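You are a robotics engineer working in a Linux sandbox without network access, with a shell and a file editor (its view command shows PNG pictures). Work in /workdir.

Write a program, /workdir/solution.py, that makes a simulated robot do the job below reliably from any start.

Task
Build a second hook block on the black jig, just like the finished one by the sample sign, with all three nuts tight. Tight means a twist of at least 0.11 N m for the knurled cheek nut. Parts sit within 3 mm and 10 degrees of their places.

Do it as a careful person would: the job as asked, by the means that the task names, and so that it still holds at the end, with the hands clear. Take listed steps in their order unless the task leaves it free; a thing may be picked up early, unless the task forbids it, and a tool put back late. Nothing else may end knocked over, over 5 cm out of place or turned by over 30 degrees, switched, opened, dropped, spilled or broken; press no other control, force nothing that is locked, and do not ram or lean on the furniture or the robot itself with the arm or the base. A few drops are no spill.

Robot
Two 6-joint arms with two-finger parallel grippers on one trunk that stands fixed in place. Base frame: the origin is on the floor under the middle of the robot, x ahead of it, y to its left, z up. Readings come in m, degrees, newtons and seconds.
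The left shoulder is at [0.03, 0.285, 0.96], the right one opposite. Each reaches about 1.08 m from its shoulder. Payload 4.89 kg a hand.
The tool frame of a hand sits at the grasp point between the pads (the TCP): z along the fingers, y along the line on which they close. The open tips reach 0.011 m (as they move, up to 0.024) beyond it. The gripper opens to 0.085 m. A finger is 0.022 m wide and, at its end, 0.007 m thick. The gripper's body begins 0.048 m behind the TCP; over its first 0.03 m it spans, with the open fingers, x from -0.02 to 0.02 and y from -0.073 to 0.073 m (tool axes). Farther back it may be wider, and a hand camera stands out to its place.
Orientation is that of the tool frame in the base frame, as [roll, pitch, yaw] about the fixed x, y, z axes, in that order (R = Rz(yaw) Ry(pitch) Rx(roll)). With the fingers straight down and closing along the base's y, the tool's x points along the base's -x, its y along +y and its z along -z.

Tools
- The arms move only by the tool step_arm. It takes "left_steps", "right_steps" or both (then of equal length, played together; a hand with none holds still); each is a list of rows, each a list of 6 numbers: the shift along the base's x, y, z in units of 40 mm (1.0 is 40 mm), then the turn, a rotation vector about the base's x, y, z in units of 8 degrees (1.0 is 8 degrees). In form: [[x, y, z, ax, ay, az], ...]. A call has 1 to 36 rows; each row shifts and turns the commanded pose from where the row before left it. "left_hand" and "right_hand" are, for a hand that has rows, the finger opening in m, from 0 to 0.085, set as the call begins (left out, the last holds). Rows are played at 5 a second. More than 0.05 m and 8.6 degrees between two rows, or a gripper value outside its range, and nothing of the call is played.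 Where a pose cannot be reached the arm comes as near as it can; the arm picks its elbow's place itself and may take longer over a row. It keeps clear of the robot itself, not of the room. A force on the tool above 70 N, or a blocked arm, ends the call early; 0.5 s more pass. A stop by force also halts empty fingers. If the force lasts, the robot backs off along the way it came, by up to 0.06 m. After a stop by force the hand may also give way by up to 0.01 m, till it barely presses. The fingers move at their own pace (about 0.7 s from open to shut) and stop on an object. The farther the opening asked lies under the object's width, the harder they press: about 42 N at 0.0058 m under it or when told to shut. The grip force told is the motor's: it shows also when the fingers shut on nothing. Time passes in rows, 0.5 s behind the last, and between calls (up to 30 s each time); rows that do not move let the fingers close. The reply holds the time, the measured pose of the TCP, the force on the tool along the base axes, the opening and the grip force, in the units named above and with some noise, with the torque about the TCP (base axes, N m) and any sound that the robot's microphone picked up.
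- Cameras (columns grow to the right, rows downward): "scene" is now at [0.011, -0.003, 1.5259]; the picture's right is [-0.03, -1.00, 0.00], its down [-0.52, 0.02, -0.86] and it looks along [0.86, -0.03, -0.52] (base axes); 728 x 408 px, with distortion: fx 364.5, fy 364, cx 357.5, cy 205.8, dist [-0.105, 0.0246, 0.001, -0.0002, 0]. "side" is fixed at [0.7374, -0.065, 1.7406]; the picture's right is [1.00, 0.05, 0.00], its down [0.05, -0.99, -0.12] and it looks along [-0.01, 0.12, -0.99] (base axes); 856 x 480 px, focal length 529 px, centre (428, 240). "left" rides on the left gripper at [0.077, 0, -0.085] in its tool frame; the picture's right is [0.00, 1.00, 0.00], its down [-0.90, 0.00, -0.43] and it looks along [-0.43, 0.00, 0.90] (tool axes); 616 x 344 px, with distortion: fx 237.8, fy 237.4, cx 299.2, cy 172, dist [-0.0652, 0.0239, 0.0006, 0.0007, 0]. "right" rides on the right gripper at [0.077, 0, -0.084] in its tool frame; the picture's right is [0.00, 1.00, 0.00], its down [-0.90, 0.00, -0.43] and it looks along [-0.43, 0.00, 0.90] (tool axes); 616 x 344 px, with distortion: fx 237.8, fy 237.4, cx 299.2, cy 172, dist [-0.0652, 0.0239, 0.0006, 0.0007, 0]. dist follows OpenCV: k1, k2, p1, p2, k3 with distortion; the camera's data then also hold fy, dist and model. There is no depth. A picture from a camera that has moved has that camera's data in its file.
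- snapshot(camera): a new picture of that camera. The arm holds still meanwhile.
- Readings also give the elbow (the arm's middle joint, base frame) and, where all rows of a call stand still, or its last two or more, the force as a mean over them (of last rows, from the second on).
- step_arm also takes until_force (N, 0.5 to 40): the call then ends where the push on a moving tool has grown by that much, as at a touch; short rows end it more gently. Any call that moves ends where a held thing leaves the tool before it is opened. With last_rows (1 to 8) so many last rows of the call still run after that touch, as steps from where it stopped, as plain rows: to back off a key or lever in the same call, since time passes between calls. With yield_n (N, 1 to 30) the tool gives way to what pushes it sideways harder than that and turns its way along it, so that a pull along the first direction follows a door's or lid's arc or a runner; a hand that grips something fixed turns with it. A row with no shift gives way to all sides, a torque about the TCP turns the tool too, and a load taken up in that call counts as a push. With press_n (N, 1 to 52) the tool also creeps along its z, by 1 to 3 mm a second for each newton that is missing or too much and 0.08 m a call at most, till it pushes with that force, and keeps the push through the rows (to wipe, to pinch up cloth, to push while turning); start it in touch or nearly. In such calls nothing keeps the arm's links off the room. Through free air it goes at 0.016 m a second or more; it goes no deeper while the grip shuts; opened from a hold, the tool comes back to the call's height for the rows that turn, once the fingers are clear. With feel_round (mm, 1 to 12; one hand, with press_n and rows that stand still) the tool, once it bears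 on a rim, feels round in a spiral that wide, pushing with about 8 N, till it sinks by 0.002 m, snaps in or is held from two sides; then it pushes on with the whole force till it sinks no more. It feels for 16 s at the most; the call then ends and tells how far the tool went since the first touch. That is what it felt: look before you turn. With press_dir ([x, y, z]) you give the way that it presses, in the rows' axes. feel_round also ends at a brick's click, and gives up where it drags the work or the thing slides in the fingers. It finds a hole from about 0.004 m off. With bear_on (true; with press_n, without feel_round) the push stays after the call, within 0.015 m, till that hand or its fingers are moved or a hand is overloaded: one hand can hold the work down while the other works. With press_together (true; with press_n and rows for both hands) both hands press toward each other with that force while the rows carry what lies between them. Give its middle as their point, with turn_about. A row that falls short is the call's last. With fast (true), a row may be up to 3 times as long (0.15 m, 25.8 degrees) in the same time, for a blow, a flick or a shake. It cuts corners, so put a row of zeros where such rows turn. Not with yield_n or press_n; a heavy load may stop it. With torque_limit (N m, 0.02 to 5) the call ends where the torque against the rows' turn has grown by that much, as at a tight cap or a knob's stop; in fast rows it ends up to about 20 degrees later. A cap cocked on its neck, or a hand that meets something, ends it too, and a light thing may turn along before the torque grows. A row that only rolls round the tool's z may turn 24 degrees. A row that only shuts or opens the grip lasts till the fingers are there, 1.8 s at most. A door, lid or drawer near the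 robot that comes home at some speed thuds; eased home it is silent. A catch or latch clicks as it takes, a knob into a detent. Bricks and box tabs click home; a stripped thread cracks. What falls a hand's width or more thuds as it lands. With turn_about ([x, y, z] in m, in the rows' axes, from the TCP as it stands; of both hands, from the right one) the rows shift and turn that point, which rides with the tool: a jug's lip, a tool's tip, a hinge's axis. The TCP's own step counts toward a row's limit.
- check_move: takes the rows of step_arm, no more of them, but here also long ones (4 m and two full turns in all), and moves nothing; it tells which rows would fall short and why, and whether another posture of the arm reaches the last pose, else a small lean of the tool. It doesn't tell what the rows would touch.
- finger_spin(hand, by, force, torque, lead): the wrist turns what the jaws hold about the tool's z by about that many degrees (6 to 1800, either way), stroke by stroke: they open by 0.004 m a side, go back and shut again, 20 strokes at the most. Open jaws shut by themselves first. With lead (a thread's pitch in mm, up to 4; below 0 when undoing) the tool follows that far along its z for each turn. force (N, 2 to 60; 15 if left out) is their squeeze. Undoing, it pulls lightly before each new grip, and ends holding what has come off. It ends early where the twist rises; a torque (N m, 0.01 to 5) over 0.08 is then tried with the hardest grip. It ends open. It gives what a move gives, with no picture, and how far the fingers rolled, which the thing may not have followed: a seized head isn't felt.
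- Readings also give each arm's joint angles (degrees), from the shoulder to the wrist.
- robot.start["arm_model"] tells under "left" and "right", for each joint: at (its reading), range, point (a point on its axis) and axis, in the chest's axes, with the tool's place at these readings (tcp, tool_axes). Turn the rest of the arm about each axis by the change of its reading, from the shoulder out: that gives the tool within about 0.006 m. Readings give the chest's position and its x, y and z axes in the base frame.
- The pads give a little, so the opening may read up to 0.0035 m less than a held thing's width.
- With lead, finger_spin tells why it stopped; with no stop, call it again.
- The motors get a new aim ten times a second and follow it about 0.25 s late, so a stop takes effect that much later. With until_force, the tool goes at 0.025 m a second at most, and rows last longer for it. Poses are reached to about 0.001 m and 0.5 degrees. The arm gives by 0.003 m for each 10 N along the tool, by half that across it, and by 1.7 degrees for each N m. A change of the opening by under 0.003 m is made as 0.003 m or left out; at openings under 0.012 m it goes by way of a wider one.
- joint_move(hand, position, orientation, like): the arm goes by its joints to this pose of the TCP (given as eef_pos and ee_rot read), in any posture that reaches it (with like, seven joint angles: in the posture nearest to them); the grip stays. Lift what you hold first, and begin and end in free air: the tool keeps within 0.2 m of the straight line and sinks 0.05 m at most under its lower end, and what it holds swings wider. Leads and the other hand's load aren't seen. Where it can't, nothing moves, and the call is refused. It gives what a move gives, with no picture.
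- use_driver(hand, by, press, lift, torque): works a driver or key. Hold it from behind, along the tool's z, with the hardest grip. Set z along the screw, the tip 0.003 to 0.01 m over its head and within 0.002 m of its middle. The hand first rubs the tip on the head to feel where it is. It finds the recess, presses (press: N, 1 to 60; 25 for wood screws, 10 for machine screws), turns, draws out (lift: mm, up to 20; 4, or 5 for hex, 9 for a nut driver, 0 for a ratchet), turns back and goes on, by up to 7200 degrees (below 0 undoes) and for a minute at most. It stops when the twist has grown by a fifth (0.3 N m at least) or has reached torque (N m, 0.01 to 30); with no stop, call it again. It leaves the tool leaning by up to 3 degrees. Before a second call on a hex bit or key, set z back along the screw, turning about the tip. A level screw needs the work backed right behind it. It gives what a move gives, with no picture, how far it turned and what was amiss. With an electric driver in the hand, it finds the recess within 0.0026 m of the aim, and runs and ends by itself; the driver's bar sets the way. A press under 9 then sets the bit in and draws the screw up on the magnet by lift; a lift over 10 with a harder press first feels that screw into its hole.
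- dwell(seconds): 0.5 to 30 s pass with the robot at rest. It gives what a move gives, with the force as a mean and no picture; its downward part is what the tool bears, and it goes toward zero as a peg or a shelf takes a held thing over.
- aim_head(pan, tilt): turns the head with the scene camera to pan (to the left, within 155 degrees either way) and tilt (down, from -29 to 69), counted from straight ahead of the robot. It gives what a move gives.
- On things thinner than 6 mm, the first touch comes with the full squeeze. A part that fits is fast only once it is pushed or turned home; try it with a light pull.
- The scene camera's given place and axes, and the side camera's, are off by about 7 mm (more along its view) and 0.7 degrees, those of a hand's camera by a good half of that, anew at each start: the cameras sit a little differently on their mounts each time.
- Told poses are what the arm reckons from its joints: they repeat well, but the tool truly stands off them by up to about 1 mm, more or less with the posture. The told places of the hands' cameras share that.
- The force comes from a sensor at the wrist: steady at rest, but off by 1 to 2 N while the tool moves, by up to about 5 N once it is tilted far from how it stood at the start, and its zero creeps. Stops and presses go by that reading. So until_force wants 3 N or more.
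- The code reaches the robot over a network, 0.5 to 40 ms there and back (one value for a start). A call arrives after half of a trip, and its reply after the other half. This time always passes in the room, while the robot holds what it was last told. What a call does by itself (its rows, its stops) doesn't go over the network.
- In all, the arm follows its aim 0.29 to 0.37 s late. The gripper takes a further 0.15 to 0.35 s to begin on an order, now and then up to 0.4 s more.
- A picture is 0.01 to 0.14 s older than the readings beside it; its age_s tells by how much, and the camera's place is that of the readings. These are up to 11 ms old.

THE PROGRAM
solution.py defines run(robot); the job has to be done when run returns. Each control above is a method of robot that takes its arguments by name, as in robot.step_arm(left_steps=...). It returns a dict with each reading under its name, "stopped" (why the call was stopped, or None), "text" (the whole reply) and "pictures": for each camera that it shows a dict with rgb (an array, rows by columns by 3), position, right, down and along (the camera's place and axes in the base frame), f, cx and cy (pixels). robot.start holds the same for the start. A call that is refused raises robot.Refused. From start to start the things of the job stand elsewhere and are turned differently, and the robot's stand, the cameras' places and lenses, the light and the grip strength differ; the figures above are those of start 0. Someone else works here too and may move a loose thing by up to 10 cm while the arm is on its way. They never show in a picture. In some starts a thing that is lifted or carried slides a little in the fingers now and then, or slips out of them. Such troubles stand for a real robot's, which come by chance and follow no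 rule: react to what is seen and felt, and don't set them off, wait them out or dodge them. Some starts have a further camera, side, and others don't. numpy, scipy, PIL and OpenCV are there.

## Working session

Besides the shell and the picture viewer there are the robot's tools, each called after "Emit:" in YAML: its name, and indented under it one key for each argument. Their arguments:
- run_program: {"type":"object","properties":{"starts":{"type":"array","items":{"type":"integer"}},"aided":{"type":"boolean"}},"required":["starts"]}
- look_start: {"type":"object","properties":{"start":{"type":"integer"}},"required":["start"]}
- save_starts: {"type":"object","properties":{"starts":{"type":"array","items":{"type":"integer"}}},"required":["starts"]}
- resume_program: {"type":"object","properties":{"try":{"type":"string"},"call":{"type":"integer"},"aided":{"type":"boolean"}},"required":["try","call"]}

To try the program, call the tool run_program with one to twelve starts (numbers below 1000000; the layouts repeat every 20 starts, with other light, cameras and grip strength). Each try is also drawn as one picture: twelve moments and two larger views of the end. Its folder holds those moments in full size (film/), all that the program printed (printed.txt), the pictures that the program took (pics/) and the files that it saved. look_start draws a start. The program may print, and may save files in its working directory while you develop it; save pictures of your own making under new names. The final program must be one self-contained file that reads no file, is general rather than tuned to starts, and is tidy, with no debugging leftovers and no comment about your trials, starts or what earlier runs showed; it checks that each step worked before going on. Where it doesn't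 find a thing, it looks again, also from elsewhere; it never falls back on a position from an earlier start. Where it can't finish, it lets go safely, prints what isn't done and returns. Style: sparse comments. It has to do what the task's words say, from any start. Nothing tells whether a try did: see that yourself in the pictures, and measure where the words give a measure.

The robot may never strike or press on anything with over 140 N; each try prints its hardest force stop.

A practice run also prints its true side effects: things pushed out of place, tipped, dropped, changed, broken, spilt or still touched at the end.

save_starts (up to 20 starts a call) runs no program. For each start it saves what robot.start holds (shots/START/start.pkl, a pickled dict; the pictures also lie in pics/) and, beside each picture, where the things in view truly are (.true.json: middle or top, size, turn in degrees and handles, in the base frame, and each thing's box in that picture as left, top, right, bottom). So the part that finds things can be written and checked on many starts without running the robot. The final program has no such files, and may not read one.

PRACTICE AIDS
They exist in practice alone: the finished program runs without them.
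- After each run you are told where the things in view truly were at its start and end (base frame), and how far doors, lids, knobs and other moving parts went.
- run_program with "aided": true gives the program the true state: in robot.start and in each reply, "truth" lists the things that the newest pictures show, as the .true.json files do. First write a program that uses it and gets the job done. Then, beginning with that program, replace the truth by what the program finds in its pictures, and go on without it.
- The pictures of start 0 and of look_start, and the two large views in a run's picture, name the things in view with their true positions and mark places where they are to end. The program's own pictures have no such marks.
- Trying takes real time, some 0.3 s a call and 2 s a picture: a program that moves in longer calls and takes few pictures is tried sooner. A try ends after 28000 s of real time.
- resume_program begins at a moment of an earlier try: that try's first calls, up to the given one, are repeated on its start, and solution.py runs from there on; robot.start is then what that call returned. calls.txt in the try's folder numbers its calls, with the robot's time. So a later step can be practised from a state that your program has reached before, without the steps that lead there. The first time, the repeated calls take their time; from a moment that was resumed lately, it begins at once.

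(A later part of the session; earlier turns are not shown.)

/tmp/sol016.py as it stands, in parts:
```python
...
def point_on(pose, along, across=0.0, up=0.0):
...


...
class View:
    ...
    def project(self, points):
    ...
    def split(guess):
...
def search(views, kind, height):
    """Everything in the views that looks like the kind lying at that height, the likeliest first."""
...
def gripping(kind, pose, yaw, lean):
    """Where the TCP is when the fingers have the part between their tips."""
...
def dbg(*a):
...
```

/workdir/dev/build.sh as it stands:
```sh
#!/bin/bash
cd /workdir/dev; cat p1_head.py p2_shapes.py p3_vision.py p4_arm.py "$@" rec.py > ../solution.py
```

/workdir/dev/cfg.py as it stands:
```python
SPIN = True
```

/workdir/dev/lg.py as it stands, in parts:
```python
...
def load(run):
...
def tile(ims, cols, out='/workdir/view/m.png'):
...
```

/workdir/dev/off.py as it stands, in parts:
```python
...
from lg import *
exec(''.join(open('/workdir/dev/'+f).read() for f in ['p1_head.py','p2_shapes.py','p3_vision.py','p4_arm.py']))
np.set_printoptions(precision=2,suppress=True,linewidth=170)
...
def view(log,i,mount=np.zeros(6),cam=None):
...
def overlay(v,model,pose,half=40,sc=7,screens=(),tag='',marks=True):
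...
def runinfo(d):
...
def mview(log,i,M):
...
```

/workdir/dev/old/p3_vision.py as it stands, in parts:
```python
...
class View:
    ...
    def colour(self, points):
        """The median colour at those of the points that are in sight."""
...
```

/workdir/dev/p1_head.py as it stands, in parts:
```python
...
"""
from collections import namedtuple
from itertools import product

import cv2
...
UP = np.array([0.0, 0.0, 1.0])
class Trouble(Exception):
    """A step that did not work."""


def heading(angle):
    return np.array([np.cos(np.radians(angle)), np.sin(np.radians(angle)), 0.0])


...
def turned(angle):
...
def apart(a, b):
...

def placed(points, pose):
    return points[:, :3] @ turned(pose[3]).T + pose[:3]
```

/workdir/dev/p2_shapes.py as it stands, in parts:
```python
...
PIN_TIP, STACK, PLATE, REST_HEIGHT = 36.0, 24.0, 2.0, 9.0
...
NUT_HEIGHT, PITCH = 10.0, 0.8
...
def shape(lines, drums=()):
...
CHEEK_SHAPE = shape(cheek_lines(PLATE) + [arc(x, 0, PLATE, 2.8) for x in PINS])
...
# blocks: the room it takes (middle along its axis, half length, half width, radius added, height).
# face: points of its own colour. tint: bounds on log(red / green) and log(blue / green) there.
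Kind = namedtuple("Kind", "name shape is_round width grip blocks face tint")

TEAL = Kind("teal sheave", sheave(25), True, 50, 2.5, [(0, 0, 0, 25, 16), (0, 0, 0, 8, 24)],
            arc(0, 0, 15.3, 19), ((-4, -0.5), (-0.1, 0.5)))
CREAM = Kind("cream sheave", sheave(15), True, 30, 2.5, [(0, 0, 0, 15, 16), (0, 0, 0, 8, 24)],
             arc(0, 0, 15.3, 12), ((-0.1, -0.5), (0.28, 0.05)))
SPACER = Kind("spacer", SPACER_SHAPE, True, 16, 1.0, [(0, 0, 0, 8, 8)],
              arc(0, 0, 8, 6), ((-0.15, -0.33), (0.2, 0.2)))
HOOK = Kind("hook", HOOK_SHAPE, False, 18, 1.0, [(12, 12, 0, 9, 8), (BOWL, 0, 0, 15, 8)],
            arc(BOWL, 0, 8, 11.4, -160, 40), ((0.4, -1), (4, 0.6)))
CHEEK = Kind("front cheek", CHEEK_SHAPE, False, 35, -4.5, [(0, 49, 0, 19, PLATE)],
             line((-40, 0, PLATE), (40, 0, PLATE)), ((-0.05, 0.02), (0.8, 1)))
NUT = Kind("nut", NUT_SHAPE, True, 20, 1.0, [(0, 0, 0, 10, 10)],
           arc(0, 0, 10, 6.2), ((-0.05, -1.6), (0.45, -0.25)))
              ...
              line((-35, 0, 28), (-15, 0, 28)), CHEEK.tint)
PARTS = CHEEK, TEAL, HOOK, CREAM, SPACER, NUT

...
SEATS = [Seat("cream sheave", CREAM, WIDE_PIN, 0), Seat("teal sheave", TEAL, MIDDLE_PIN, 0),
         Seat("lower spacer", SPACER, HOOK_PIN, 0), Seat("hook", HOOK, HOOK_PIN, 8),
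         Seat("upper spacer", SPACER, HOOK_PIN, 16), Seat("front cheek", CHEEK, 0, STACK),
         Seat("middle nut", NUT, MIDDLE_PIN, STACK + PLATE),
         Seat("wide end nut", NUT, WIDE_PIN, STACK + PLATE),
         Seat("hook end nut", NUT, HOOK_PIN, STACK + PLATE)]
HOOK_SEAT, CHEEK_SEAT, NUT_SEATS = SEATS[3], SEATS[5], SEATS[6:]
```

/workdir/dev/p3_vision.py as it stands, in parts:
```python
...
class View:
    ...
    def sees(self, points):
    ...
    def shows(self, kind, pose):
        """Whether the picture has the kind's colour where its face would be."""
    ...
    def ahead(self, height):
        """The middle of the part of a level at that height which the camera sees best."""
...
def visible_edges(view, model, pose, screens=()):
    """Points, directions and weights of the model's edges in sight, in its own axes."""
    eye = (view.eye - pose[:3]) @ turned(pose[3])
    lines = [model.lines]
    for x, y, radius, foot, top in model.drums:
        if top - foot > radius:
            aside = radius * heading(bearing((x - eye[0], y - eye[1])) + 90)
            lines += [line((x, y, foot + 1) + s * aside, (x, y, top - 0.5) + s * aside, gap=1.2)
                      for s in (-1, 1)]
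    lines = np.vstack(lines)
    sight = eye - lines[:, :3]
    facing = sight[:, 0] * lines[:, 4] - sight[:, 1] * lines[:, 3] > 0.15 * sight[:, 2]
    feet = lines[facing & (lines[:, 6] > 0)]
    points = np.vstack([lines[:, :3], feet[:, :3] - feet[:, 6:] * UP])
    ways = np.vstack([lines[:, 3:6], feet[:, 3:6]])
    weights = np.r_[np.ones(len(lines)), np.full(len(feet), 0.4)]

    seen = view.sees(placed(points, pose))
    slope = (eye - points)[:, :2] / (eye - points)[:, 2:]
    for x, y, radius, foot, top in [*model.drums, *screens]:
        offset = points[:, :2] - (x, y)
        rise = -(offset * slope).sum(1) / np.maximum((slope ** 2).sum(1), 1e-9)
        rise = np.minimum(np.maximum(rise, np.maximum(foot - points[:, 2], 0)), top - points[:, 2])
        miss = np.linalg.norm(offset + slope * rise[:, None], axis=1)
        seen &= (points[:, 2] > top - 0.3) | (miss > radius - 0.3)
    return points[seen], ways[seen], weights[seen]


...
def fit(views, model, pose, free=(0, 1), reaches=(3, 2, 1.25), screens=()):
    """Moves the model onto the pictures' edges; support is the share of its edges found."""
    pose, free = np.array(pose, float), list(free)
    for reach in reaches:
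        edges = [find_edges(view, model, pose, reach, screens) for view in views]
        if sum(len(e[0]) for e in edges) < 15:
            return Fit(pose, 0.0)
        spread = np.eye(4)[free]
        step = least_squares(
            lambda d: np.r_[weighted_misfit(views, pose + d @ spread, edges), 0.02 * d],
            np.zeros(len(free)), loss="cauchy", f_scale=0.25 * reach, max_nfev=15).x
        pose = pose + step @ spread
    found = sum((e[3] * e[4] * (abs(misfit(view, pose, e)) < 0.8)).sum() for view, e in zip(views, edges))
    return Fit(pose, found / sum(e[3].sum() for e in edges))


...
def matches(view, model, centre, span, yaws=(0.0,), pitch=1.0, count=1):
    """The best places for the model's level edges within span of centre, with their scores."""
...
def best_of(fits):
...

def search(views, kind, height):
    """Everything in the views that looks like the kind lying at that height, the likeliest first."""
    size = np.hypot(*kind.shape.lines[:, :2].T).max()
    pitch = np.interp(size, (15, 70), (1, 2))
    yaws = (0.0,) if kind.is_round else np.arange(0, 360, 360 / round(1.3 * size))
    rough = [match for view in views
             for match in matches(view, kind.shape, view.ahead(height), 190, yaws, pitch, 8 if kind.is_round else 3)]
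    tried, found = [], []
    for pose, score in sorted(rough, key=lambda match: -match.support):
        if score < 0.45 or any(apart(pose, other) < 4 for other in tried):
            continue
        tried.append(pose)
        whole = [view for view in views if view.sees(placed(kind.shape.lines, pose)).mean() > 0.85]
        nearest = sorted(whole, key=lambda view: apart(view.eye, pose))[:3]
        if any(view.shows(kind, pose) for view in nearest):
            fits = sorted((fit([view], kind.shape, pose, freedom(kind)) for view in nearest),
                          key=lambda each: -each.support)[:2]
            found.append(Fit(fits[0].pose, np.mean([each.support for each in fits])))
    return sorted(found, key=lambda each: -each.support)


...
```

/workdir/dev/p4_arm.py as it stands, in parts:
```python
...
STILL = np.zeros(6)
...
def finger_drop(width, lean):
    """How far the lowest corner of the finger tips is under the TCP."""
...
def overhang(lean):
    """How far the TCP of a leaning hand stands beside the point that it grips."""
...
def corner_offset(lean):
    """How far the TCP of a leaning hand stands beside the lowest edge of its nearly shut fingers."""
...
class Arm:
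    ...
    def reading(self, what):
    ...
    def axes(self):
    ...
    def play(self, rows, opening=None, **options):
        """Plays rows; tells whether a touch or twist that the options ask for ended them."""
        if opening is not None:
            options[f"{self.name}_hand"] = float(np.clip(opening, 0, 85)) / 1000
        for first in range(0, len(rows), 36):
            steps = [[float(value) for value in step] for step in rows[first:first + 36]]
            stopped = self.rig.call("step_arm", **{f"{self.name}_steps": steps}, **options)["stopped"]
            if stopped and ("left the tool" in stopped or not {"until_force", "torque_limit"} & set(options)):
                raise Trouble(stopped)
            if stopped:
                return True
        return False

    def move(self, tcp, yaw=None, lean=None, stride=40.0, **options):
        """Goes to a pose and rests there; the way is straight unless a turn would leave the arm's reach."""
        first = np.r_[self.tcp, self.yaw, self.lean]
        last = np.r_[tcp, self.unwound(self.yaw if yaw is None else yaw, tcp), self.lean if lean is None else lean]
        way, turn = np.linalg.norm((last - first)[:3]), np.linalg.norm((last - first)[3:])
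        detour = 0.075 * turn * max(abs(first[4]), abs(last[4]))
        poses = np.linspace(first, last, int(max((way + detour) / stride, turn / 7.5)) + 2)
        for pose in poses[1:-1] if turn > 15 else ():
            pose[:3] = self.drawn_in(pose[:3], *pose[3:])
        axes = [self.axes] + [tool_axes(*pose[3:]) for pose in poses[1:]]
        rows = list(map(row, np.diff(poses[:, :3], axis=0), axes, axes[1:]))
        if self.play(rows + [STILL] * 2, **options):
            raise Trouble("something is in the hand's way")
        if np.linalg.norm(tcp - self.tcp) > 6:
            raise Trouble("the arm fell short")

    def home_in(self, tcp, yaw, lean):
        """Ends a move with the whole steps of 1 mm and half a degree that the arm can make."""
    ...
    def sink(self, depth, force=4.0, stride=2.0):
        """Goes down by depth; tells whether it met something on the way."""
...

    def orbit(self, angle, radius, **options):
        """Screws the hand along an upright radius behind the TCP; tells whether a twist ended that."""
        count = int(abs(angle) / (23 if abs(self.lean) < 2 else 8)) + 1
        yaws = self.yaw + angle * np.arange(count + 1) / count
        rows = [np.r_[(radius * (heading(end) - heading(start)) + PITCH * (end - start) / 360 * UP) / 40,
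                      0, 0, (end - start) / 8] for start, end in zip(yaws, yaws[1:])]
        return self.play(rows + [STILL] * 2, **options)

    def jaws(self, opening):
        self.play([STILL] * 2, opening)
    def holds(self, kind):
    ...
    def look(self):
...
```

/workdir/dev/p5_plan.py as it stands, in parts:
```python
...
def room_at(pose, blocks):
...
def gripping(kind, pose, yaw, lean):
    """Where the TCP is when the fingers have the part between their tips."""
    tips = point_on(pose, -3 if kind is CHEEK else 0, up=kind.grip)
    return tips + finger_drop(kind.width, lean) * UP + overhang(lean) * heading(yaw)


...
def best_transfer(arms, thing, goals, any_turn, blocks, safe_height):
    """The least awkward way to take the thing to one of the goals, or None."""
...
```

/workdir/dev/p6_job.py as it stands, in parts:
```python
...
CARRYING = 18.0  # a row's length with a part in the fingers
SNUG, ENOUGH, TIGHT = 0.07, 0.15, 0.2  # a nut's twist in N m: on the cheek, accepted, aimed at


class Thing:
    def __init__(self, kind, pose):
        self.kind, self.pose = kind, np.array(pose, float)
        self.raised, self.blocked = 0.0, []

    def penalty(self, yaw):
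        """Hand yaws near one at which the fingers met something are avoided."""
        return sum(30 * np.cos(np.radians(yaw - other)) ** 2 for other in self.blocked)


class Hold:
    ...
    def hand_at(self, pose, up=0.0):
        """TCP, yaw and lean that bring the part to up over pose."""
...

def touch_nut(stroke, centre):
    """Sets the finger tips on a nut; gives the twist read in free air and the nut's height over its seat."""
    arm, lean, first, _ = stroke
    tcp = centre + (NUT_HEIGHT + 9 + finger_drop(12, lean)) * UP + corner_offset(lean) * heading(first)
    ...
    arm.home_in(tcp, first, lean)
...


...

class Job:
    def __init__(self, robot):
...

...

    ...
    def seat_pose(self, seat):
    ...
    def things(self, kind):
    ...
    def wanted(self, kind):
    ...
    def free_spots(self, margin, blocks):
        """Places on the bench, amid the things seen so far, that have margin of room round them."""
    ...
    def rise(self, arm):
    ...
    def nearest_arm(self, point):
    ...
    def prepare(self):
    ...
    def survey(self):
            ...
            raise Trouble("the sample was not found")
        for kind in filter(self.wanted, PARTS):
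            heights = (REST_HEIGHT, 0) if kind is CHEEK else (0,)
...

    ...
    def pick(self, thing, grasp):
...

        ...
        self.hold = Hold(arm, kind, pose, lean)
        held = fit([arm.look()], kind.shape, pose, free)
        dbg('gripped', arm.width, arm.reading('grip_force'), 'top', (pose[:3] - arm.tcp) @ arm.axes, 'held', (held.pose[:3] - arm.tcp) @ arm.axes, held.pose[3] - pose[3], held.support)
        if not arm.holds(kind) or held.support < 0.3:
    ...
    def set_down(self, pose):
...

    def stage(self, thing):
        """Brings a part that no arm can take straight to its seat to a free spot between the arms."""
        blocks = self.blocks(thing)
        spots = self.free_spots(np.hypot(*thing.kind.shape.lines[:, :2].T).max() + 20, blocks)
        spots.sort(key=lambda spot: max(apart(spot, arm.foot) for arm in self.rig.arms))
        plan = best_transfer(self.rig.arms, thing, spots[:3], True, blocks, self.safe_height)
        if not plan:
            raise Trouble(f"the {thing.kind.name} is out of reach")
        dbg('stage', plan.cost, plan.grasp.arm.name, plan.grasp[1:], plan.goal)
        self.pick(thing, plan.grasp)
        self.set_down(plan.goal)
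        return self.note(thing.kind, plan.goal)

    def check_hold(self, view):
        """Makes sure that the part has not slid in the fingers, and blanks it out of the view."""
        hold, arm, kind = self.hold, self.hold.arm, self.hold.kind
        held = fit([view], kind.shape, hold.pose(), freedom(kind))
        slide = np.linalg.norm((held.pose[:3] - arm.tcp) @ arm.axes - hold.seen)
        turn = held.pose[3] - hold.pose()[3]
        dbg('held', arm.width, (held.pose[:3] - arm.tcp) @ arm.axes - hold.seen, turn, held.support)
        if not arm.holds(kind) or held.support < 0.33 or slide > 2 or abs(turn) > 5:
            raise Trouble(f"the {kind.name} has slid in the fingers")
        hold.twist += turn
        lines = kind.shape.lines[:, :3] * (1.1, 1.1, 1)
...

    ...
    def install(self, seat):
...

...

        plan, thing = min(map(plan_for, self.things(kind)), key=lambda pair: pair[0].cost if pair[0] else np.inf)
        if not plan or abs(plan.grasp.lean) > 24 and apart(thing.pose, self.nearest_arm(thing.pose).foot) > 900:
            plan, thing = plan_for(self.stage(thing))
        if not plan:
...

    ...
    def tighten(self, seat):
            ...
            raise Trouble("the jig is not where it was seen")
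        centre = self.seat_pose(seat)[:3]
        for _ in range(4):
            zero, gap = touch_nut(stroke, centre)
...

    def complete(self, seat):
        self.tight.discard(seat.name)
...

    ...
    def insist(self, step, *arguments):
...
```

```bash
cd /workdir/dev; mkdir -p old/v19; cp p[1-6]_*.py old/v19/; python3 - <<'E'
import re
def sub(f,a,b,n=1):
    s=open(f).read(); assert s.count(a)>=1,(f,a); assert n==0 or s.count(a)==n,(f,a,s.count(a)); open(f,'w').write(s.replace(a,b))
sub('p1_head.py','from collections import namedtuple\n','from collections import namedtuple\nfrom contextlib import suppress\n')
sub('p1_head.py','''    """A step that did not work."""
''','''    """A step that did not work."""


class Slipped(Trouble):
    """The fingers lost what they held or bore on."""
''')
sub('p4_arm.py','''        """Plays rows; tells whether a touch or twist that the options ask for ended them."""''','''        """Plays rows; tells whether a touch that the options ask for ended them."""''')
sub('p4_arm.py','''            if stopped and ("left the tool" in stopped or not {"until_force", "torque_limit"} & set(options)):
                raise Trouble(stopped)
''','''            if stopped and "left the tool" in stopped:
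                raise Slipped("a part slipped from the fingers")
            if stopped and "until_force" not in options:
                raise Trouble(stopped)
''')
sub('p4_arm.py','''    def orbit(self, angle, radius, **options):
        """Screws the hand along an upright radius behind the TCP; tells whether a twist ended that."""
''','''    def lift_off(self, height):
        """Ends a press and goes up till the TCP is at least that high."""
        for _ in range(6):
            with suppress(Slipped):
                self.play([np.r_[UP * 8 / 40, 0, 0, 0]] * 2 + [STILL] * 2)
                if self.tcp[2] > height:
                    return
        raise Trouble("the hand does not come free")

    def orbit(self, angle, radius, **options):
        """Screws the hand round an upright axis that is radius behind the TCP."""
''')
sub('p4_arm.py','''        return self.play(rows + [STILL] * 2, **options)

    def jaws''','''        self.play(rows + [STILL] * 2, **options)

    def jaws''')
s=open('p6_job.py').read()
a=s.index('def touch_nut('); b=s.index('class Job:')
s=s[:a]+'''class Tightening:
    """A hand's work on the nut whose seat is at centre."""

    def __init__(self, stroke, centre):
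        self.arm, self.lean, self.first, self.last = stroke
        self.centre, self.yaws, self.idle = centre, np.linspace(self.last, self.first, 3), []
        for yaw in self.yaws:
            self.arm.move(self.on_top(yaw) + 13 * UP, yaw, self.lean, stride=20, opening=12)
            self.idle.append(self.arm.twist(centre, 5))
        dbg('idle', np.array(self.idle) * 10)

    def on_top(self, yaw):
        height = NUT_HEIGHT + finger_drop(12, self.lean)
        return self.centre + height * UP + corner_offset(self.lean) * heading(yaw)

    def twist(self):
        idle = np.interp(self.arm.yaw, self.yaws, self.idle)
        twist = self.arm.twist(self.centre) - idle
        return self.arm.twist(self.centre, 3) - idle if twist > ENOUGH - 0.01 else twist

    def touch(self):
        """Sets the finger tips on the nut; gives its height over its seat."""
        arm, tcp = self.arm, self.on_top(self.first) + 9 * UP
        arm.move(tcp + 4 * UP, self.first, self.lean, stride=20, opening=12)
        arm.move(tcp, self.first, self.lean, stride=4, until_force=5)
        arm.home_in(tcp, self.first, self.lean)
        arm.sink(14, 4, 1)
        dbg('nut top', arm.lowest - self.centre[2] - NUT_HEIGHT, arm.tcp - tcp, arm.reading('wrist_force'))
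        return arm.lowest - self.centre[2] - NUT_HEIGHT

    def press(self):
        """Turns the nut by the tips that bear on it, which twists harder than a grip; gives the last twist."""
        arm, felt = self.arm, [0.0]
        with suppress(Slipped):
            for force in range(24, 41, 2):
                way = arm.axes[:, 2] - UP
                arm.orbit(-7.5, corner_offset(self.lean), press_n=force,
                          press_dir=(way / np.linalg.norm(way)).tolist())
                felt.append(self.twist())
                dbg('press', felt[-1] * 10, arm.reading('wrist_force'), arm.tcp - self.on_top(arm.yaw))
                if felt[-1] > TIGHT or arm.yaw < self.last + 7 or apart(arm.tcp, self.on_top(arm.yaw)) > 5.5:
                    break
        arm.lift_off(self.on_top(self.first)[2] + 5)
        return felt[-1]

    def spin(self, gap):
        """Runs the nut down between the fingers till they slip on it; gives the twist reached."""
        arm, radius, felt = self.arm, overhang(self.lean), [0.0]
        tcp = gripping(NUT, np.r_[self.centre, 0], self.first, self.lean) + 1.2 * UP
        free = 360 * max(gap - SEATED, 0) / PITCH

        def turning():
            return felt[-1] < FIRM and sum(twist > SNUG for twist in felt) < 20 and free > -1200

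        arm.move(tcp + 20 * UP, self.first, self.lean, opening=NUT.width + 8)
        arm.move(tcp, self.first, self.lean, stride=4, until_force=5)
        while turning():
            arm.orbit(self.first - arm.yaw, radius)
            arm.home_in(tcp, self.first, self.lean)
            arm.jaws(NUT.width - 8)
            if not arm.holds(NUT):
                raise Trouble("the nut is not between the fingers")
            while turning() and arm.yaw > self.last + 4:
                step = min(max(free, 5 if max(felt[-3:]) > SNUG else 12), arm.yaw - self.last)
                arm.orbit(-step, radius)
                free -= step
                felt.append(self.twist())
                dbg('spin', round(step), felt[-1] * 10, arm.width, arm.reading('grip_force'), arm.reading('wrist_force'), arm.tcp - tcp)
            arm.jaws(NUT.width + 8)
        arm.move(arm.tcp + 20 * UP)
        return max(felt[-20:])


'''+s[b:]
a=s.index('        centre = self.seat_pose(seat)[:3]\n'); b=s.index('    def complete(')
s=s[:a]+'''        work = Tightening(stroke, self.seat_pose(seat)[:3])
        for _ in range(4):
            gap = work.touch()
            if gap < -3:
                self.done.remove(seat)
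                raise Trouble(f"the {seat.name} is not on its pin")
            if gap > SEATED:
                work.spin(gap)
            elif work.press() > FIRM or work.spin(gap) > ENOUGH:
                dbg('TIGHT', seat.name)
                self.tight.add(seat.name)
                return self.rise(arm)
        raise Trouble(f"the {seat.name} does not get tight")

'''+s[b:]
s=s.replace('''SNUG, ENOUGH, TIGHT = 0.07, 0.15, 0.2  # a nut's twist in N m: on the cheek, accepted, aimed at
''','''SEATED = 1.5  # a nut no higher than this over its seat may already bear on the cheek
# A nut's twist in N m: it bears on the cheek; the least accepted; aimed at in a grip; aimed at under a press.
SNUG, ENOUGH, FIRM, TIGHT = 0.07, 0.125, 0.16, 0.21
''')
open('p6_job.py','w').write(s)
E
cat > mkresume.py <<'E'
# mkresume.py RUNDIR CALL NDONE  -> resume.py : a build that skips calibration
import sys,re,json
d,call,nd=sys.argv[1],int(sys.argv[2]),int(sys.argv[3])
M={};B={};jig=None;rest=None
for l in open(d+'/dbg.txt'):
    if int(re.match(r'\[(\d+)',l)[1])>call: break
    if m:=re.search(r'\] mount (\w+) (\[.*?\]) (\[.*?\])',l): M[m[1]]=json.loads(m[2]); B[m[1]]=json.loads(m[3])[2]-16; jig=json.loads(m[3])
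    if m:=re.search(r'\] jig \S+ (\[.*?\]) (\S+)',l): jig=json.loads(m[1])
    if rest is None and (m:=re.search(r'seen front cheek (\[.*?\])',l)): rest=json.loads(m[1])
open('/workdir/dev/resume.py','w').write(f'''
def _setup(self):
    M, B = {M}, {B}
    for arm in self.rig.arms:
        arm.mount, arm.bench = np.array(M[arm.name]), B[arm.name]
    self.jig, self.rest, self.done = np.array({jig}), np.array({rest}), SEATS[:{nd}]
    self.active = min(self.rig.arms, key=lambda arm: arm.tcp[2])
    self.rise(self.active)
Job.prepare = _setup
Job.feel_bench = lambda self, arm: None
''')
E
grep -n "=== stroke middle" ../runs/019_start{61,60,74,81}/dbg.txt | head -20 | cut -c1-150 | awk -F: '!s[$1]++'
```

```text
../runs/019_start61/dbg.txt:130:[263] === stroke middle nut right 20 252.87 156.87
../runs/019_start60/dbg.txt:97:[187] === stroke middle nut right 0 354.82 34.82
../runs/019_start74/dbg.txt:110:[219] === stroke middle nut left 0 315.27 -4.73
```

```bash
cd /workdir/dev; python3 - <<'E'
def sub(f,a,b,n=1):
    s=open(f).read(); assert s.count(a)>=1,(f,a); assert n==0 or s.count(a)==n,(f,a,s.count(a)); open(f,'w').write(s.replace(a,b))
sub('p1_head.py','''def placed(points, pose):
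    return points[:, :3] @ turned(pose[3]).T + pose[:3]
''','''def attitude(pose):
    """The pose's axes; pitch and roll may follow its yaw."""
    return Rotation.from_euler("ZYX", pose[3:], degrees=True).as_matrix() if len(pose) > 4 else turned(pose[3])


def placed(points, pose):
    return points[:, :3] @ attitude(pose).T + pose[:3]
''')
sub('p3_vision.py','eye = (view.eye - pose[:3]) @ turned(pose[3])','eye = (view.eye - pose[:3]) @ attitude(pose)')
sub('p3_vision.py','spread = np.eye(4)[free]','spread = np.eye(len(pose))[free]')
E
cat > /tmp/t76.py <<'E'
import sys; sys.path.insert(0,'/workdir/dev')
from off import *
import time
d='/workdir/runs/019_start76'; log=load(d); L,M=runinfo(d)
snaps=[i for i,(n,k,o) in enumerate(log) if n=='snapshot']
ims=[]
for end in (188,209,285,312):
    views=[mview(log,i,M) for i in snaps if i<=end][-8:]
    t=time.time()
    size=np.hypot(*CHEEK.shape.lines[:,:2].T).max(); yaws=np.arange(0,360,360/round(1.3*size))
    rough=[m for v in views for m in matches(v,CHEEK.shape,v.ahead(765),190,yaws,2,3)]
    rough=[m for m in rough if apart(m.pose,(710,35))<30]
    print(end,round(time.time()-t,1),[(m.pose.round().tolist(),round(float(m.support),2)) for m in rough])
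    if not rough: continue
    pose=best_of(rough).pose
    whole=[v for v in views if v.sees(placed(CHEEK.shape.lines,pose)).mean()>0.85]
    near=sorted(whole,key=lambda v:apart(v.eye,pose))[:3]
    for pitch in (-5,0,5):
        f=fit(near,CHEEK.shape,np.r_[pose,pitch,0],range(6),(6,4,3,2,1.25)); print(len(near),pitch,f.pose,round(f.support,2),[v.shows(CHEEK,f.pose) for v in near])
    ims.append(overlay(near[0],CHEEK.shape,f.pose[:4],(130,90),2,marks=False))
tile(ims,2)
E
python3 /tmp/t76.py
```

```text
188 2.4 [([713.0, 37.0, 765.0, 203.0], 0.62), ([711.0, 34.0, 765.0, 203.0], 0.75), ([709.0, 34.0, 765.0, 203.0], 0.36)]
3 -5 [709.61  35.54 769.65 204.68   0.13 -11.43] 0.78 [True, True, True]
3 0 [709.6   35.52 769.66 204.67   0.14 -11.37] 0.78 [True, True, True]
3 5 [709.6   35.53 769.65 204.67   0.14 -11.39] 0.78 [True, True, True]
209 2.4 [([712.0, 35.0, 765.0, 203.0], 0.67), ([710.0, 33.0, 765.0, 203.0], 0.61), ([709.0, 34.0, 765.0, 203.0], 0.7), ([715.0, 38.0, 765.0, 21.0], 0.44)]
3 -5 [710.32  35.45 768.36 204.55   0.79 -12.44] 0.81 [True, True, True]
3 0 [710.31  35.43 768.33 204.53   0.79 -12.4 ] 0.81 [True, True, True]
3 5 [710.33  35.44 768.33 204.53   0.76 -12.47] 0.81 [True, True, True]
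285 2.4 [([712.0, 36.0, 765.0, 207.0], 0.57), ([710.0, 33.0, 765.0, 207.0], 0.45), ([709.0, 33.0, 765.0, 203.0], 0.66), ([717.0, 39.0, 765.0, 21.0], 0.42)]
3 -5 [710.98  34.3  768.38 203.47  -1.89 -17.35] 0.74 [True, True, True]
3 0 [710.98  34.3  768.39 203.48  -1.87 -17.4 ] 0.73 [True, True, True]
3 5 [710.97  34.3  768.38 203.5   -1.86 -17.36] 0.74 [True, True, True]
312 2.4 [([714.0, 36.0, 765.0, 203.0], 0.6), ([711.0, 33.0, 765.0, 203.0], 0.55), ([710.0, 33.0, 765.0, 203.0], 0.39), ([717.0, 39.0, 765.0, 21.0], 0.37)]
2 -5 [710.36  34.93 769.57 203.41  -2.54 -17.87] 0.8 [True, True]
2 0 [710.39  34.93 769.57 203.44  -2.54 -17.9 ] 0.79 [True, True]
2 5 [710.36  34.93 769.59 203.42  -2.54 -17.94] 0.79 [True, True]
```

```bash
cd /workdir; python3 - <<'E'
import sys; sys.path.insert(0,'/workdir/dev')
from off import *
d='/workdir/runs/019_start76'; log=load(d); L,M=runinfo(d)
snaps=[i for i,(n,k,o) in enumerate(log) if n=='snapshot']
ims=[]
rest=np.array([690.45, 29.77, 769.05, 241.23])
for i in [j for j in snaps if 172<j<=209]+[260,263]:
    v=mview(log,i,M)
    pose=np.array([710,35.5,769,204.6,0.5,-12])
    if v.sees(placed(CHEEK.shape.lines,pose)).mean()<0.8: continue
    c=v.project(pose[:3]); s=3.2*np.linalg.norm(v.eye-pose[:3])/200; 
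    Mx=np.float32([[s,0,270-s*c[0]],[0,s,200-s*c[1]]])
    im=cv2.warpAffine(v.rgb,Mx,(540,400),flags=cv2.INTER_CUBIC).clip(0,255).astype(np.uint8)[:,:,::-1].copy()
    for p in v.project(placed(CHEEK.shape.lines[::3],pose)): cv2.circle(im,tuple(int(x) for x in Mx@np.r_[p,1]),1,(0,255,0),-1)
    cv2.putText(im,str(i),(4,14),0,0.5,(0,255,255),1); ims.append(im)
tile(ims[:6],3)
E
python3 - <<'E'
import json,glob
f=glob.glob('/workdir/shots/*/pics/*side*.true.json')[0]
t=json.load(open(f)); t=t if isinstance(t,list) else t.get('things',t)
for x in t: print({k:v for k,v in x.items() if k!='box'})
E
```

```text
{'name': 'small cream sheave', 'centre': [0.872, -0.021, 0.772], 'size': [0.03, 0.03, 0.024], 'yaw': -159.0, 'tilt': 0, 'foot_top_z': [0.76, 0.784]}
{'name': 'large teal sheave', 'centre': [0.944, 0.036, 0.772], 'size': [0.05, 0.05, 0.024], 'yaw': -136.0, 'tilt': 0, 'foot_top_z': [0.76, 0.784]}
{'name': 'hook spacer', 'centre': [0.849, 0.1, 0.764], 'size': [0.016, 0.016, 0.008], 'yaw': 176.0, 'tilt': 0, 'foot_top_z': [0.76, 0.768]}
{'name': 'red hook', 'centre': [0.752, 0.084, 0.764], 'size': [0.06, 0.03, 0.008], 'yaw': 22.0, 'tilt': 0, 'foot_top_z': [0.76, 0.768]}
{'name': 'hook spacer', 'centre': [0.862, 0.044, 0.764], 'size': [0.016, 0.016, 0.008], 'yaw': -72.0, 'tilt': 0, 'foot_top_z': [0.76, 0.768]}
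{'name': 'front cheek', 'centre': [0.755, -0.008, 0.77], 'size': [0.134, 0.038, 0.002], 'yaw': -130.0, 'tilt': 0, 'foot_top_z': [0.769, 0.771]}
{'name': 'knurled cheek nut', 'centre': [0.532, -0.144, 0.765], 'size': [0.02, 0.02, 0.01], 'yaw': 141.0, 'tilt': 0, 'foot_top_z': [0.76, 0.77]}
{'name': 'knurled cheek nut', 'centre': [0.569, -0.199, 0.765], 'size': [0.02, 0.02, 0.01], 'yaw': 138.0, 'tilt': 0, 'foot_top_z': [0.76, 0.77]}
{'name': 'knurled cheek nut', 'centre': [0.447, -0.258, 0.765], 'size': [0.02, 0.02, 0.01], 'yaw': 124.0, 'tilt': 0, 'foot_top_z': [0.76, 0.77]}
{'name': 'sample sign', 'centre': [0.615, -0.339, 0.773], 'size': [0.09, 0.024, 0.026], 'yaw': -135.0, 'tilt': 0, 'foot_top_z': [0.76, 0.786]}
{'name': 'broken mainspring', 'centre': [0.709, -0.325, 0.764], 'size': [0.037, 0.035, 0.008], 'yaw': -135.0, 'tilt': 0, 'foot_top_z': [0.76, 0.768]}
{'name': 'finished hook block', 'centre': [0.563, -0.293, 0.779], 'size': [0.17, 0.05, 0.039], 'yaw': -135.0, 'tilt': 0, 'foot_top_z': [0.76, 0.799]}
{'name': 'kitchen scale tare button', 'centre': [0.597, -0.441, 0.779], 'handles': [[0.597, -0.441, 0.781]], 'moves': 'slides', 'axis': [0.0, 0.0, -1.0], 'now': -0.0, 'shut_open': [0.0, 0.002]}
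{'name': 'kitchen scale', 'centre': [0.697, -0.463, 0.769], 'size': [0.17, 0.22, 0.018], 'yaw': -135.0, 'tilt': 0, 'foot_top_z': [0.76, 0.778]}
{'name': 'zero button', 'centre': [0.817, -0.315, 0.783], 'handles': [[0.817, -0.315, 0.786]], 'moves': 'slides', 'axis': [0.0, 0.0, -1.0], 'now': -0.0, 'shut_open': [0.0, 0.003]}
{'name': 'hand tachometer', 'centre': [0.834, -0.304, 0.772], 'size': [0.132, 0.06, 0.024], 'yaw': 33.0, 'tilt': 0, 'foot_top_z': [0.76, 0.784]}
```

View /workdir/view/m.png

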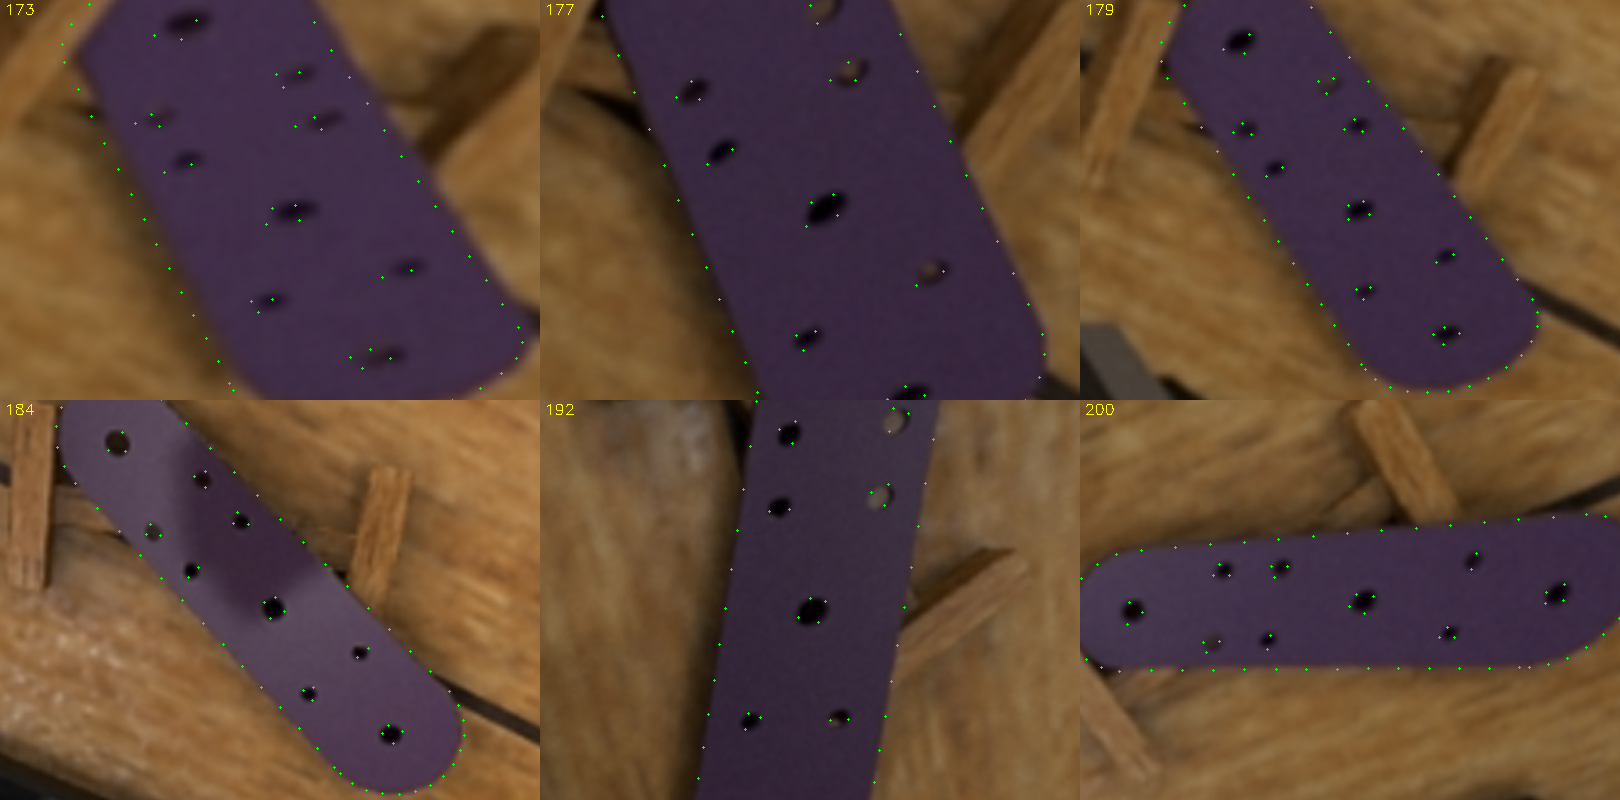

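```bash
cd /workdir; cat > /tmp/t6.py <<'E'
import sys; sys.path.insert(0,'/workdir/dev')
from off import *
from multiprocessing import Pool
cv2.setNumThreads(1)
def one(d):
    out=[]
    log=load(d); L=open(d+'/dbg.txt').read().split('\n')
    snaps=[i for i,(n,k,o) in enumerate(log) if n=='snapshot']
    M={}
    for l in L:
        m=re.search(r'mount (\w+) (\[.*?\]) (\[.*?\])',l)
        if m: M[m[1]]=(np.array(json.loads(m[2])),np.array(json.loads(m[3])))
        m=re.search(r'\[(\d+)\] seen front cheek (\[.*?\]) (\S+)',l)
        if m and len(out)<2:
            views=[mview(log,i,M) for i in snaps if i<=int(m[1])][-8:]
            pose=np.array(json.loads(m[2])); r=[]
            whole=[v for v in views if v.sees(placed(CHEEK.shape.lines,pose)).mean()>0.85]
            near=sorted(whole,key=lambda v:apart(v.eye,pose))[:3]
            f=fit(near,CHEEK.shape,np.r_[pose,0,0],range(6),(6,4,3,2,1.25))
            g=fit(near[:1],CHEEK.shape,np.r_[pose,0,0],range(6),(6,4,3,2,1.25))
            out.append(f"{d[-7:]} {m[3]} {''.join(v.cam[0] for v in near)} {(f.pose-np.r_[pose,0,0]).round(1)} {f.support:.2f} | {(g.pose-np.r_[pose,0,0])[[2,4,5]].round(1)} {g.support:.2f}")
    return out
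with Pool(6) as p:
    for o in p.map(one,sorted(glob.glob('/workdir/runs/019*')+glob.glob('/workdir/runs/016*'))): print('\n'.join(o))
E
nproc; python3 /tmp/t6.py
```

```text
2
start40 0.92 llr [ 0.2  0.1 -0.4  0.2  0.3  0. ] 0.92 | [-0.9  0.6 -0.5] 0.93
start41 0.92 llr [-0.7 -0.9  0.6  0.   0.3 -0.2] 0.78 | [ 0.   0.2 -0.2] 0.91
start41 0.78 llr [-1.1 -1.3 -1.9  0.2  1.8 -4.3] 0.61 | [-4.   0.  -0.4] 0.90
start42 0.93 lll [ 0.2  0.9  0.7 -0.   0.1  0.2] 0.91 | [0.2 0.2 0. ] 0.92
start43 0.88 lll [ 0.3 -0.4 -1.4  0.   0.3  0.3] 0.91 | [-1.2  0.  -0.2] 0.90
start44 0.88 lr [-0.5 -0.3  0.8 -0.2 -0.3 -0.6] 0.88 | [0.8 0.3 0.8] 0.86
start47 0.91 ll [-0.1  0.5  0.8  0.1  0.2  0.8] 0.82 | [0.9 0.5 0.5] 0.92
start53 0.94 rlr [-0.4 -0.3  0.8 -0.1 -0.2  0.9] 0.87 | [ 0.  -0.1  1.6] 0.94
start58 0.91 rl [ 0.1 -0.1 -0.2  0.1  0.4  0.3] 0.91 | [ 0.6 -0.1  0.7] 0.93
start58 0.93 lrr [ 0.1 -0.5  0.6  0.1 -0.1  0.1] 0.90 | [0.4 0.4 0. ] 0.89
start60 0.91 llr [ 0.   0.2  0.3 -0.   0.3 -0.5] 0.90 | [ 0.1  0.2 -1.2] 0.92
start61 0.9 llr [-0.2 -0.   0.5 -0.  -0.5  0.5] 0.89 | [ 1.4  0.2 -0.4] 0.91
start61 0.91 llr [ 0.1  0.1  0.4 -0.  -0.4  0.6] 0.89 | [0.8 0.  0.4] 0.92
start64 0.88 lr [-0.  -0.1 -0.3 -0.   0.5 -0.3] 0.90 | [-1.2  0.8  0.8] 0.86
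start66 0.88 lr [-1.6 -0.3  2.2 -0.2 -0.9  1.1] 0.59 | [-1.1  0.4  1. ] 0.87
start68 0.91 lr [-0.6  0.7  1.2  0.4  0.5 -1. ] 0.84 | [-1.2 -0.2  0.6] 0.93
start68 0.9 lrr [-0.8  0.3  1.8  0.2 -0.1 -0.8] 0.86 | [ 0.4  0.3 -0.7] 0.91
start74 0.89 rlr [-0.1  0.1  0.1 -0.3  0.  -0.2] 0.77 | [ 0.2 -0.2  0.4] 0.89
start74 0.87 lrr [ 0.   0.   0.3 -0.1  0.1 -0.2] 0.76 | [0.6 0.6 0.9] 0.86
start75 0.91 ll [-0.2 -0.  -0.7  0.1  0.2 -1. ] 0.90 | [-0.8  0.3 -0. ] 0.93
start76 0.85 lr [-0.   0.9  1.4  0.1  0.1 -1. ] 0.75 | [ 1.5  0.5 -0.6] 0.85
start76 0.63 lrr [ -0.3   0.5   0.6  -0.3   0.1 -11.4] 0.77 | [ -1.4   0.5 -11.9] 0.87
start77 0.9 ll [-0.  -0.3  0.2  0.   0.2 -0.2] 0.89 | [ 0.7  0.7 -0.4] 0.89
start79 0.9 ll [ 0.5 -0.1 -0.4 -0.  -0.  -1.2] 0.88 | [-2.3 -0.5  0.6] 0.93
start80 0.7 llr [-2.1 -1.2 -0.5  0.4  0.5 -1.8] 0.65 | [-0.6  0.6 -1.6] 0.91
start81 0.85 llr [ 0.1 -0.2 -0.5 -0.   0.7 -0.6] 0.81 | [-1.9  0.9 -0.2] 0.89
start81 0.87 llr [-0.2 -0.3 -0.1 -0.   0.3 -0.7] 0.81 | [-2.8  0.6  1.4] 0.85
```

```bash
cd /workdir/dev; sed -n '/    def note/,/carrying/p' p6_job.py
```

```text
    def note(self, kind, pose):
        thing = Thing(kind, pose)
        thing.raised = REST_HEIGHT if pose[2] > self.bench + REST_HEIGHT / 2 else 0
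        thing.blocked = [yaw for place, yaw in self.blocked if apart(place, pose) < 10]
        if thing.raised and self.rest is None:
            self.rest = thing.pose.copy()
        self.loose.append(thing)
        self.known.append(pose[:2].copy())
        return thing

    def is_seated(self, seat, view=None):
        """Whether a part of the seat's kind is seen on it, in that view or from other sides."""
        kind = seat.kind
        for turn in (0, 60, -60):
            pose = self.seat_pose(seat)
            seen = view if view and not turn else self.look_from(pose, turn)
            poses = [pose + (0, 0, up, 0) for up in ((0, 5) if kind is NUT else (0,))]
            if kind is HOOK:
                poses = [pose + (0, 0, 0, yaw) for yaw in around(0, 30, 6)]
            found = best_of(fit([seen], kind.shape, start, freedom(kind)) for start in poses)
            dbg('seated?', seat.name, turn, found.pose - pose, found.support, seen.shows(kind, found.pose))
            if found.support > 0.4 and apart(found.pose, pose) < 3 and seen.shows(kind, found.pose):
                return True
        return False

    # ------------------------------------------------------------ carrying
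```

```bash
cd /workdir/dev; cat > /tmp/sub.py <<'E'
def sub(f,a,b,n=1):
    f='/workdir/dev/'+f
    s=open(f).read(); assert s.count(a)>=1,(f,a); assert n==0 or s.count(a)==n,(f,a,s.count(a)); open(f,'w').write(s.replace(a,b))
def between(f,a,b,new):
    f='/workdir/dev/'+f
    s=open(f).read(); i=s.index(a); j=s.index(b,i); open(f,'w').write(s[:i]+new+s[j:])
E
python3 - <<'E'
import sys; sys.path.insert(0,'/tmp')
from sub import *
sub('p2_shapes.py','''# face: points of its own colour. tint: bounds on log(red / green) and log(blue / green) there.
Kind = namedtuple("Kind", "name shape is_round width grip blocks face tint")
''','''# face: points of its own colour. tint: bounds on log(red / green) and log(blue / green) there.
# handle: the grip's place along its axis.
Kind = namedtuple("Kind", "name shape is_round width grip blocks face tint handle", defaults=[0.0])
''')
sub('p2_shapes.py','((-0.05, 0.02), (0.8, 1)))','((-0.05, 0.02), (0.8, 1)), -3.0)')
sub('p2_shapes.py','''HOOK_SEAT, CHEEK_SEAT, NUT_SEATS = SEATS[3], SEATS[5], SEATS[6:]
''','''HOOK_SEAT, CHEEK_SEAT, NUT_SEATS = SEATS[3], SEATS[5], SEATS[6:]


def fallen_cheek(tilt, handle):
    """The cheek as it looks with that pitch and roll, to be taken at handle."""
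    axes, lines = attitude(np.r_[0, 0, 0, 0, tilt]), CHEEK_SHAPE.lines
    points, ways = lines[:, :3] @ axes.T, lines[:, 3:6] @ axes.T
    points[:, 2] = np.round(points[:, 2])
    width = np.interp(handle, (-45, 54), (37.8, 29.8))
    return CHEEK._replace(shape=shape([np.column_stack([points, ways, lines[:, 6]])]), handle=handle,
                          width=width * axes[1, 1], grip=CHEEK.grip + handle * axes[2, 0] - width / 2 * abs(axes[2, 1]))


''')
sub('p5_plan.py','point_on(pose, -3 if kind is CHEEK else 0, up=kind.grip)','point_on(pose, kind.handle, up=kind.grip)')
sub('p3_vision.py','''def search(views, kind, height):''','''def nearest_views(views, kind, pose):
    whole = [view for view in views if view.sees(placed(kind.shape.lines, pose)).mean() > 0.85]
    return sorted(whole, key=lambda view: apart(view.eye, pose))[:3]


def fit_tilted(view, model, pose):
    return fit([view], model, np.r_[pose[:4], 0, 0], range(6), (6, 4, 3, 2, 1.25))


def search(views, kind, height):''')
sub('p3_vision.py','''        whole = [view for view in views if view.sees(placed(kind.shape.lines, pose)).mean() > 0.85]
        nearest = sorted(whole, key=lambda view: apart(view.eye, pose))[:3]
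        if any''','''        nearest = nearest_views(views, kind, pose)
        if any''')
between('p6_job.py','class Thing:','    def penalty','''class Thing:
    """A loose part; raised is its height over the bench, tilt the pitch and roll of one that is not level."""

    def __init__(self, kind, pose, raised, tilt, blocked):
        self.kind, self.pose = kind, np.array(pose, float)
        self.raised, self.tilt, self.blocked = raised, np.array(tilt), blocked

''')
between('p6_job.py','        for kind in filter(self.wanted, PARTS):','    def is_seated','''        if self.wanted(CHEEK):
            self.list_cheek(views)
        for kind in filter(self.wanted, SMALL_PARTS):
            for pose, support in search(views, kind, self.bench):
                if support < (0.6 if kind.is_round else 0.55) or len(self.things(kind)) == self.wanted(kind):
                    break
                if room_at(pose, self.blocks()) > 3:
                    dbg('seen', kind.name, pose, support)
                    self.note(kind, pose)

    def list_cheek(self, views):
        """The front cheek lies level on its rest or, if it has fallen, anyhow."""
        found = [each for up in (REST_HEIGHT, 0) for each in search(views, CHEEK, self.bench + up)
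                 if min(apart(each.pose, self.jig), apart(each.pose, self.sample)) > 30]
        fits = [fit_tilted(view, CHEEK_SHAPE, each.pose)
                for each in found for view in nearest_views(views, CHEEK, each.pose)[:2]]
        if not fits or best_of(fits).support < 0.65:
            return
        level, pose = best_of(found), best_of(fits).pose
        dbg('seen front cheek', level.pose, level.support, pose, best_of(fits).support)
        if level.support > 0.55 and apart(level.pose, pose) < 5 and (abs(pose[4:]) < (2.2, 4.5)).all():
            thing = self.note(CHEEK, level.pose)
            if thing.raised > REST_HEIGHT / 2 and self.rest is None:
                self.rest = level.pose.copy()
        else:
            self.note(CHEEK, pose[:4], pose[4:])

    def note(self, kind, pose, tilt=(0.0, 0.0)):
        blocked = [yaw for place, yaw in self.blocked if apart(place, pose) < 10]
        self.loose.append(Thing(kind, pose, pose[2] - self.bench, tilt, blocked))
        self.known.append(pose[:2].copy())
        return self.loose[-1]

''')
sub('p2_shapes.py','PARTS = CHEEK, TEAL, HOOK, CREAM, SPACER, NUT','SMALL_PARTS = TEAL, HOOK, CREAM, SPACER, NUT')
sub('p6_job.py','''        held = fit([arm.look()], kind.shape, pose, free)
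        dbg('gripped\'''','''        view = arm.look()
        held = fit_tilted(view, kind.shape, pose) if thing.tilt.any() else fit([view], kind.shape, pose, free)
        dbg('gripped\'''')
between('p6_job.py','    def stage(self, thing):','    def check_hold','''    def stage(self, thing):
        """Brings a part that can't go straight to its seat to a free spot between the arms, or to its rest."""
        kind, blocks = thing.kind, self.blocks(thing)
        to_rest = kind is CHEEK and self.rest is not None
        if to_rest:
            goals = [np.r_[point_on(self.rest, along), self.rest[3]] for along in (0, 8, -8, 16, -16)]
        else:
            goals = self.free_spots(np.hypot(*kind.shape.lines[:, :2].T).max() + 20, blocks)
            goals = sorted(goals, key=lambda spot: max(apart(spot, arm.foot) for arm in self.rig.arms))[:3]
        ways = []
        for grip in [fallen_cheek(thing.tilt, handle) for handle in range(-42, 43, 7)] if kind is CHEEK else [kind]:
            thing.kind = grip
            plan = best_transfer(self.rig.arms, thing, goals, not to_rest, blocks, self.safe_height)
            ways += [(plan.cost + abs(grip.handle) / 5, plan, grip)] if plan else []
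        if not ways:
            raise Trouble(f"the {kind.name} is out of reach")
        _, plan, thing.kind = min(ways, key=lambda way: way[0])
        dbg('stage', plan.cost, plan.grasp.arm.name, plan.grasp[1:], plan.goal, thing.kind.handle, thing.kind.width, thing.kind.grip)
        self.pick(thing, plan.grasp)
        self.set_down(plan.goal)
        return self.note(kind, plan.goal)

''')
sub('p6_job.py','''        if not plan or abs(plan.grasp.lean) > 24 and apart(thing.pose, self.nearest_arm(thing.pose).foot) > 900:
''','''        far = apart(thing.pose, self.nearest_arm(thing.pose).foot) > 900
        if not plan or thing.tilt.any() or far and abs(plan.grasp.lean) > 24:
''')
E
grep -n "self.rest\|\.raised" p6_job.py
```

```text
16:        self.raised, self.tilt, self.blocked = raised, np.array(tilt), blocked
117:        self.jig = self.sample = self.rest = self.active = self.hold = None
142:        for known, pose in ((SAMPLE.blocks, self.sample), (REST_BLOCKS, self.rest)):
341:            if thing.raised > REST_HEIGHT / 2 and self.rest is None:
342:                self.rest = level.pose.copy()
372:        thing.pose[2] = arm.bench + thing.raised
439:        to_rest = kind is CHEEK and self.rest is not None
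441:            goals = [np.r_[point_on(self.rest, along), self.rest[3]] for along in (0, 8, -8, 16, -16)]
```

```bash
cd /workdir/dev; python3 - <<'E'
import sys; sys.path.insert(0,'/tmp')
from sub import *
sub('p6_job.py','''        if to_rest:
            goals''','''        if to_rest:
            self.rest[2] = self.bench + REST_HEIGHT
            goals''')
E
cat > exdrop.py <<'E'
ATTEMPTS = 25
SPIN = False
_drops = [(0, 0, 0), ('bench',), (10, 22, 0), (25, 8, 25), (-30, 0, 0), (0, 0, 70)]
_put = Job.put
def _drop(self, seat, yaw):
    if not _drops:
        return _put(self, seat, yaw)
    d = _drops.pop(0); hold = self.hold; arm = hold.arm
    self.check_hold(arm.look())
    if d[0] == 'bench':
        spots = self.free_spots(40, self.blocks())
        goal = min(spots, key=lambda s: apart(s, self.rest)); goal[3] = self.rest[3]
    else:
        goal = np.r_[point_on(self.rest, d[0], d[1]), self.rest[3] + d[2]]
    arm.move(*hold.hand_at(goal, self.safe_height - goal[2]), stride=CARRYING)
    self.check_hold(arm.look())
    arm.jaws(arm.width + 9)
    dbg('DROPPED', d, goal); arm.look()
    raise Slipped('test drop')
Job.put = _drop
def _build(self):
    self.prepare(); self.insist(self.complete, CHEEK_SEAT)
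Job.build = _build
E
python3 mkresume.py ../runs/019_start76 168 5; cat resume.py | head -8; ./build.sh p5_plan.py p6_job.py cfg.py resume.py exdrop.py; python3 -c "import ast;ast.parse(open('../solution.py').read())"; sed -n 166,171p ../runs/019_start76/calls.txt | cut -c1-120
```

```text
def _setup(self):
    M, B = {'left': [-2.51, 4.92, 0.67, -0.01, -0.29, -0.1], 'right': [-1.79, 2.52, 3.44, -0.61, 0.38, -0.71]}, {'left': 759.88, 'right': 760.05}
    for arm in self.rig.arms:
        arm.mount, arm.bench = np.array(M[arm.name]), B[arm.name]
    self.jig, self.rest, self.done = np.array([752.0, -69.23, 775.88, 225.26]), np.array([690.05, 28.69, 768.2, 241.15]), SEATS[:5]
    self.active = min(self.rig.arms, key=lambda arm: arm.tcp[2])
    self.rise(self.active)
166 329.7 s step_arm
167 329.8 s snapshot
168 331.2 s step_arm
169 331.3 s snapshot
170 333.5 s step_arm
171 333.5 s snapshot
```

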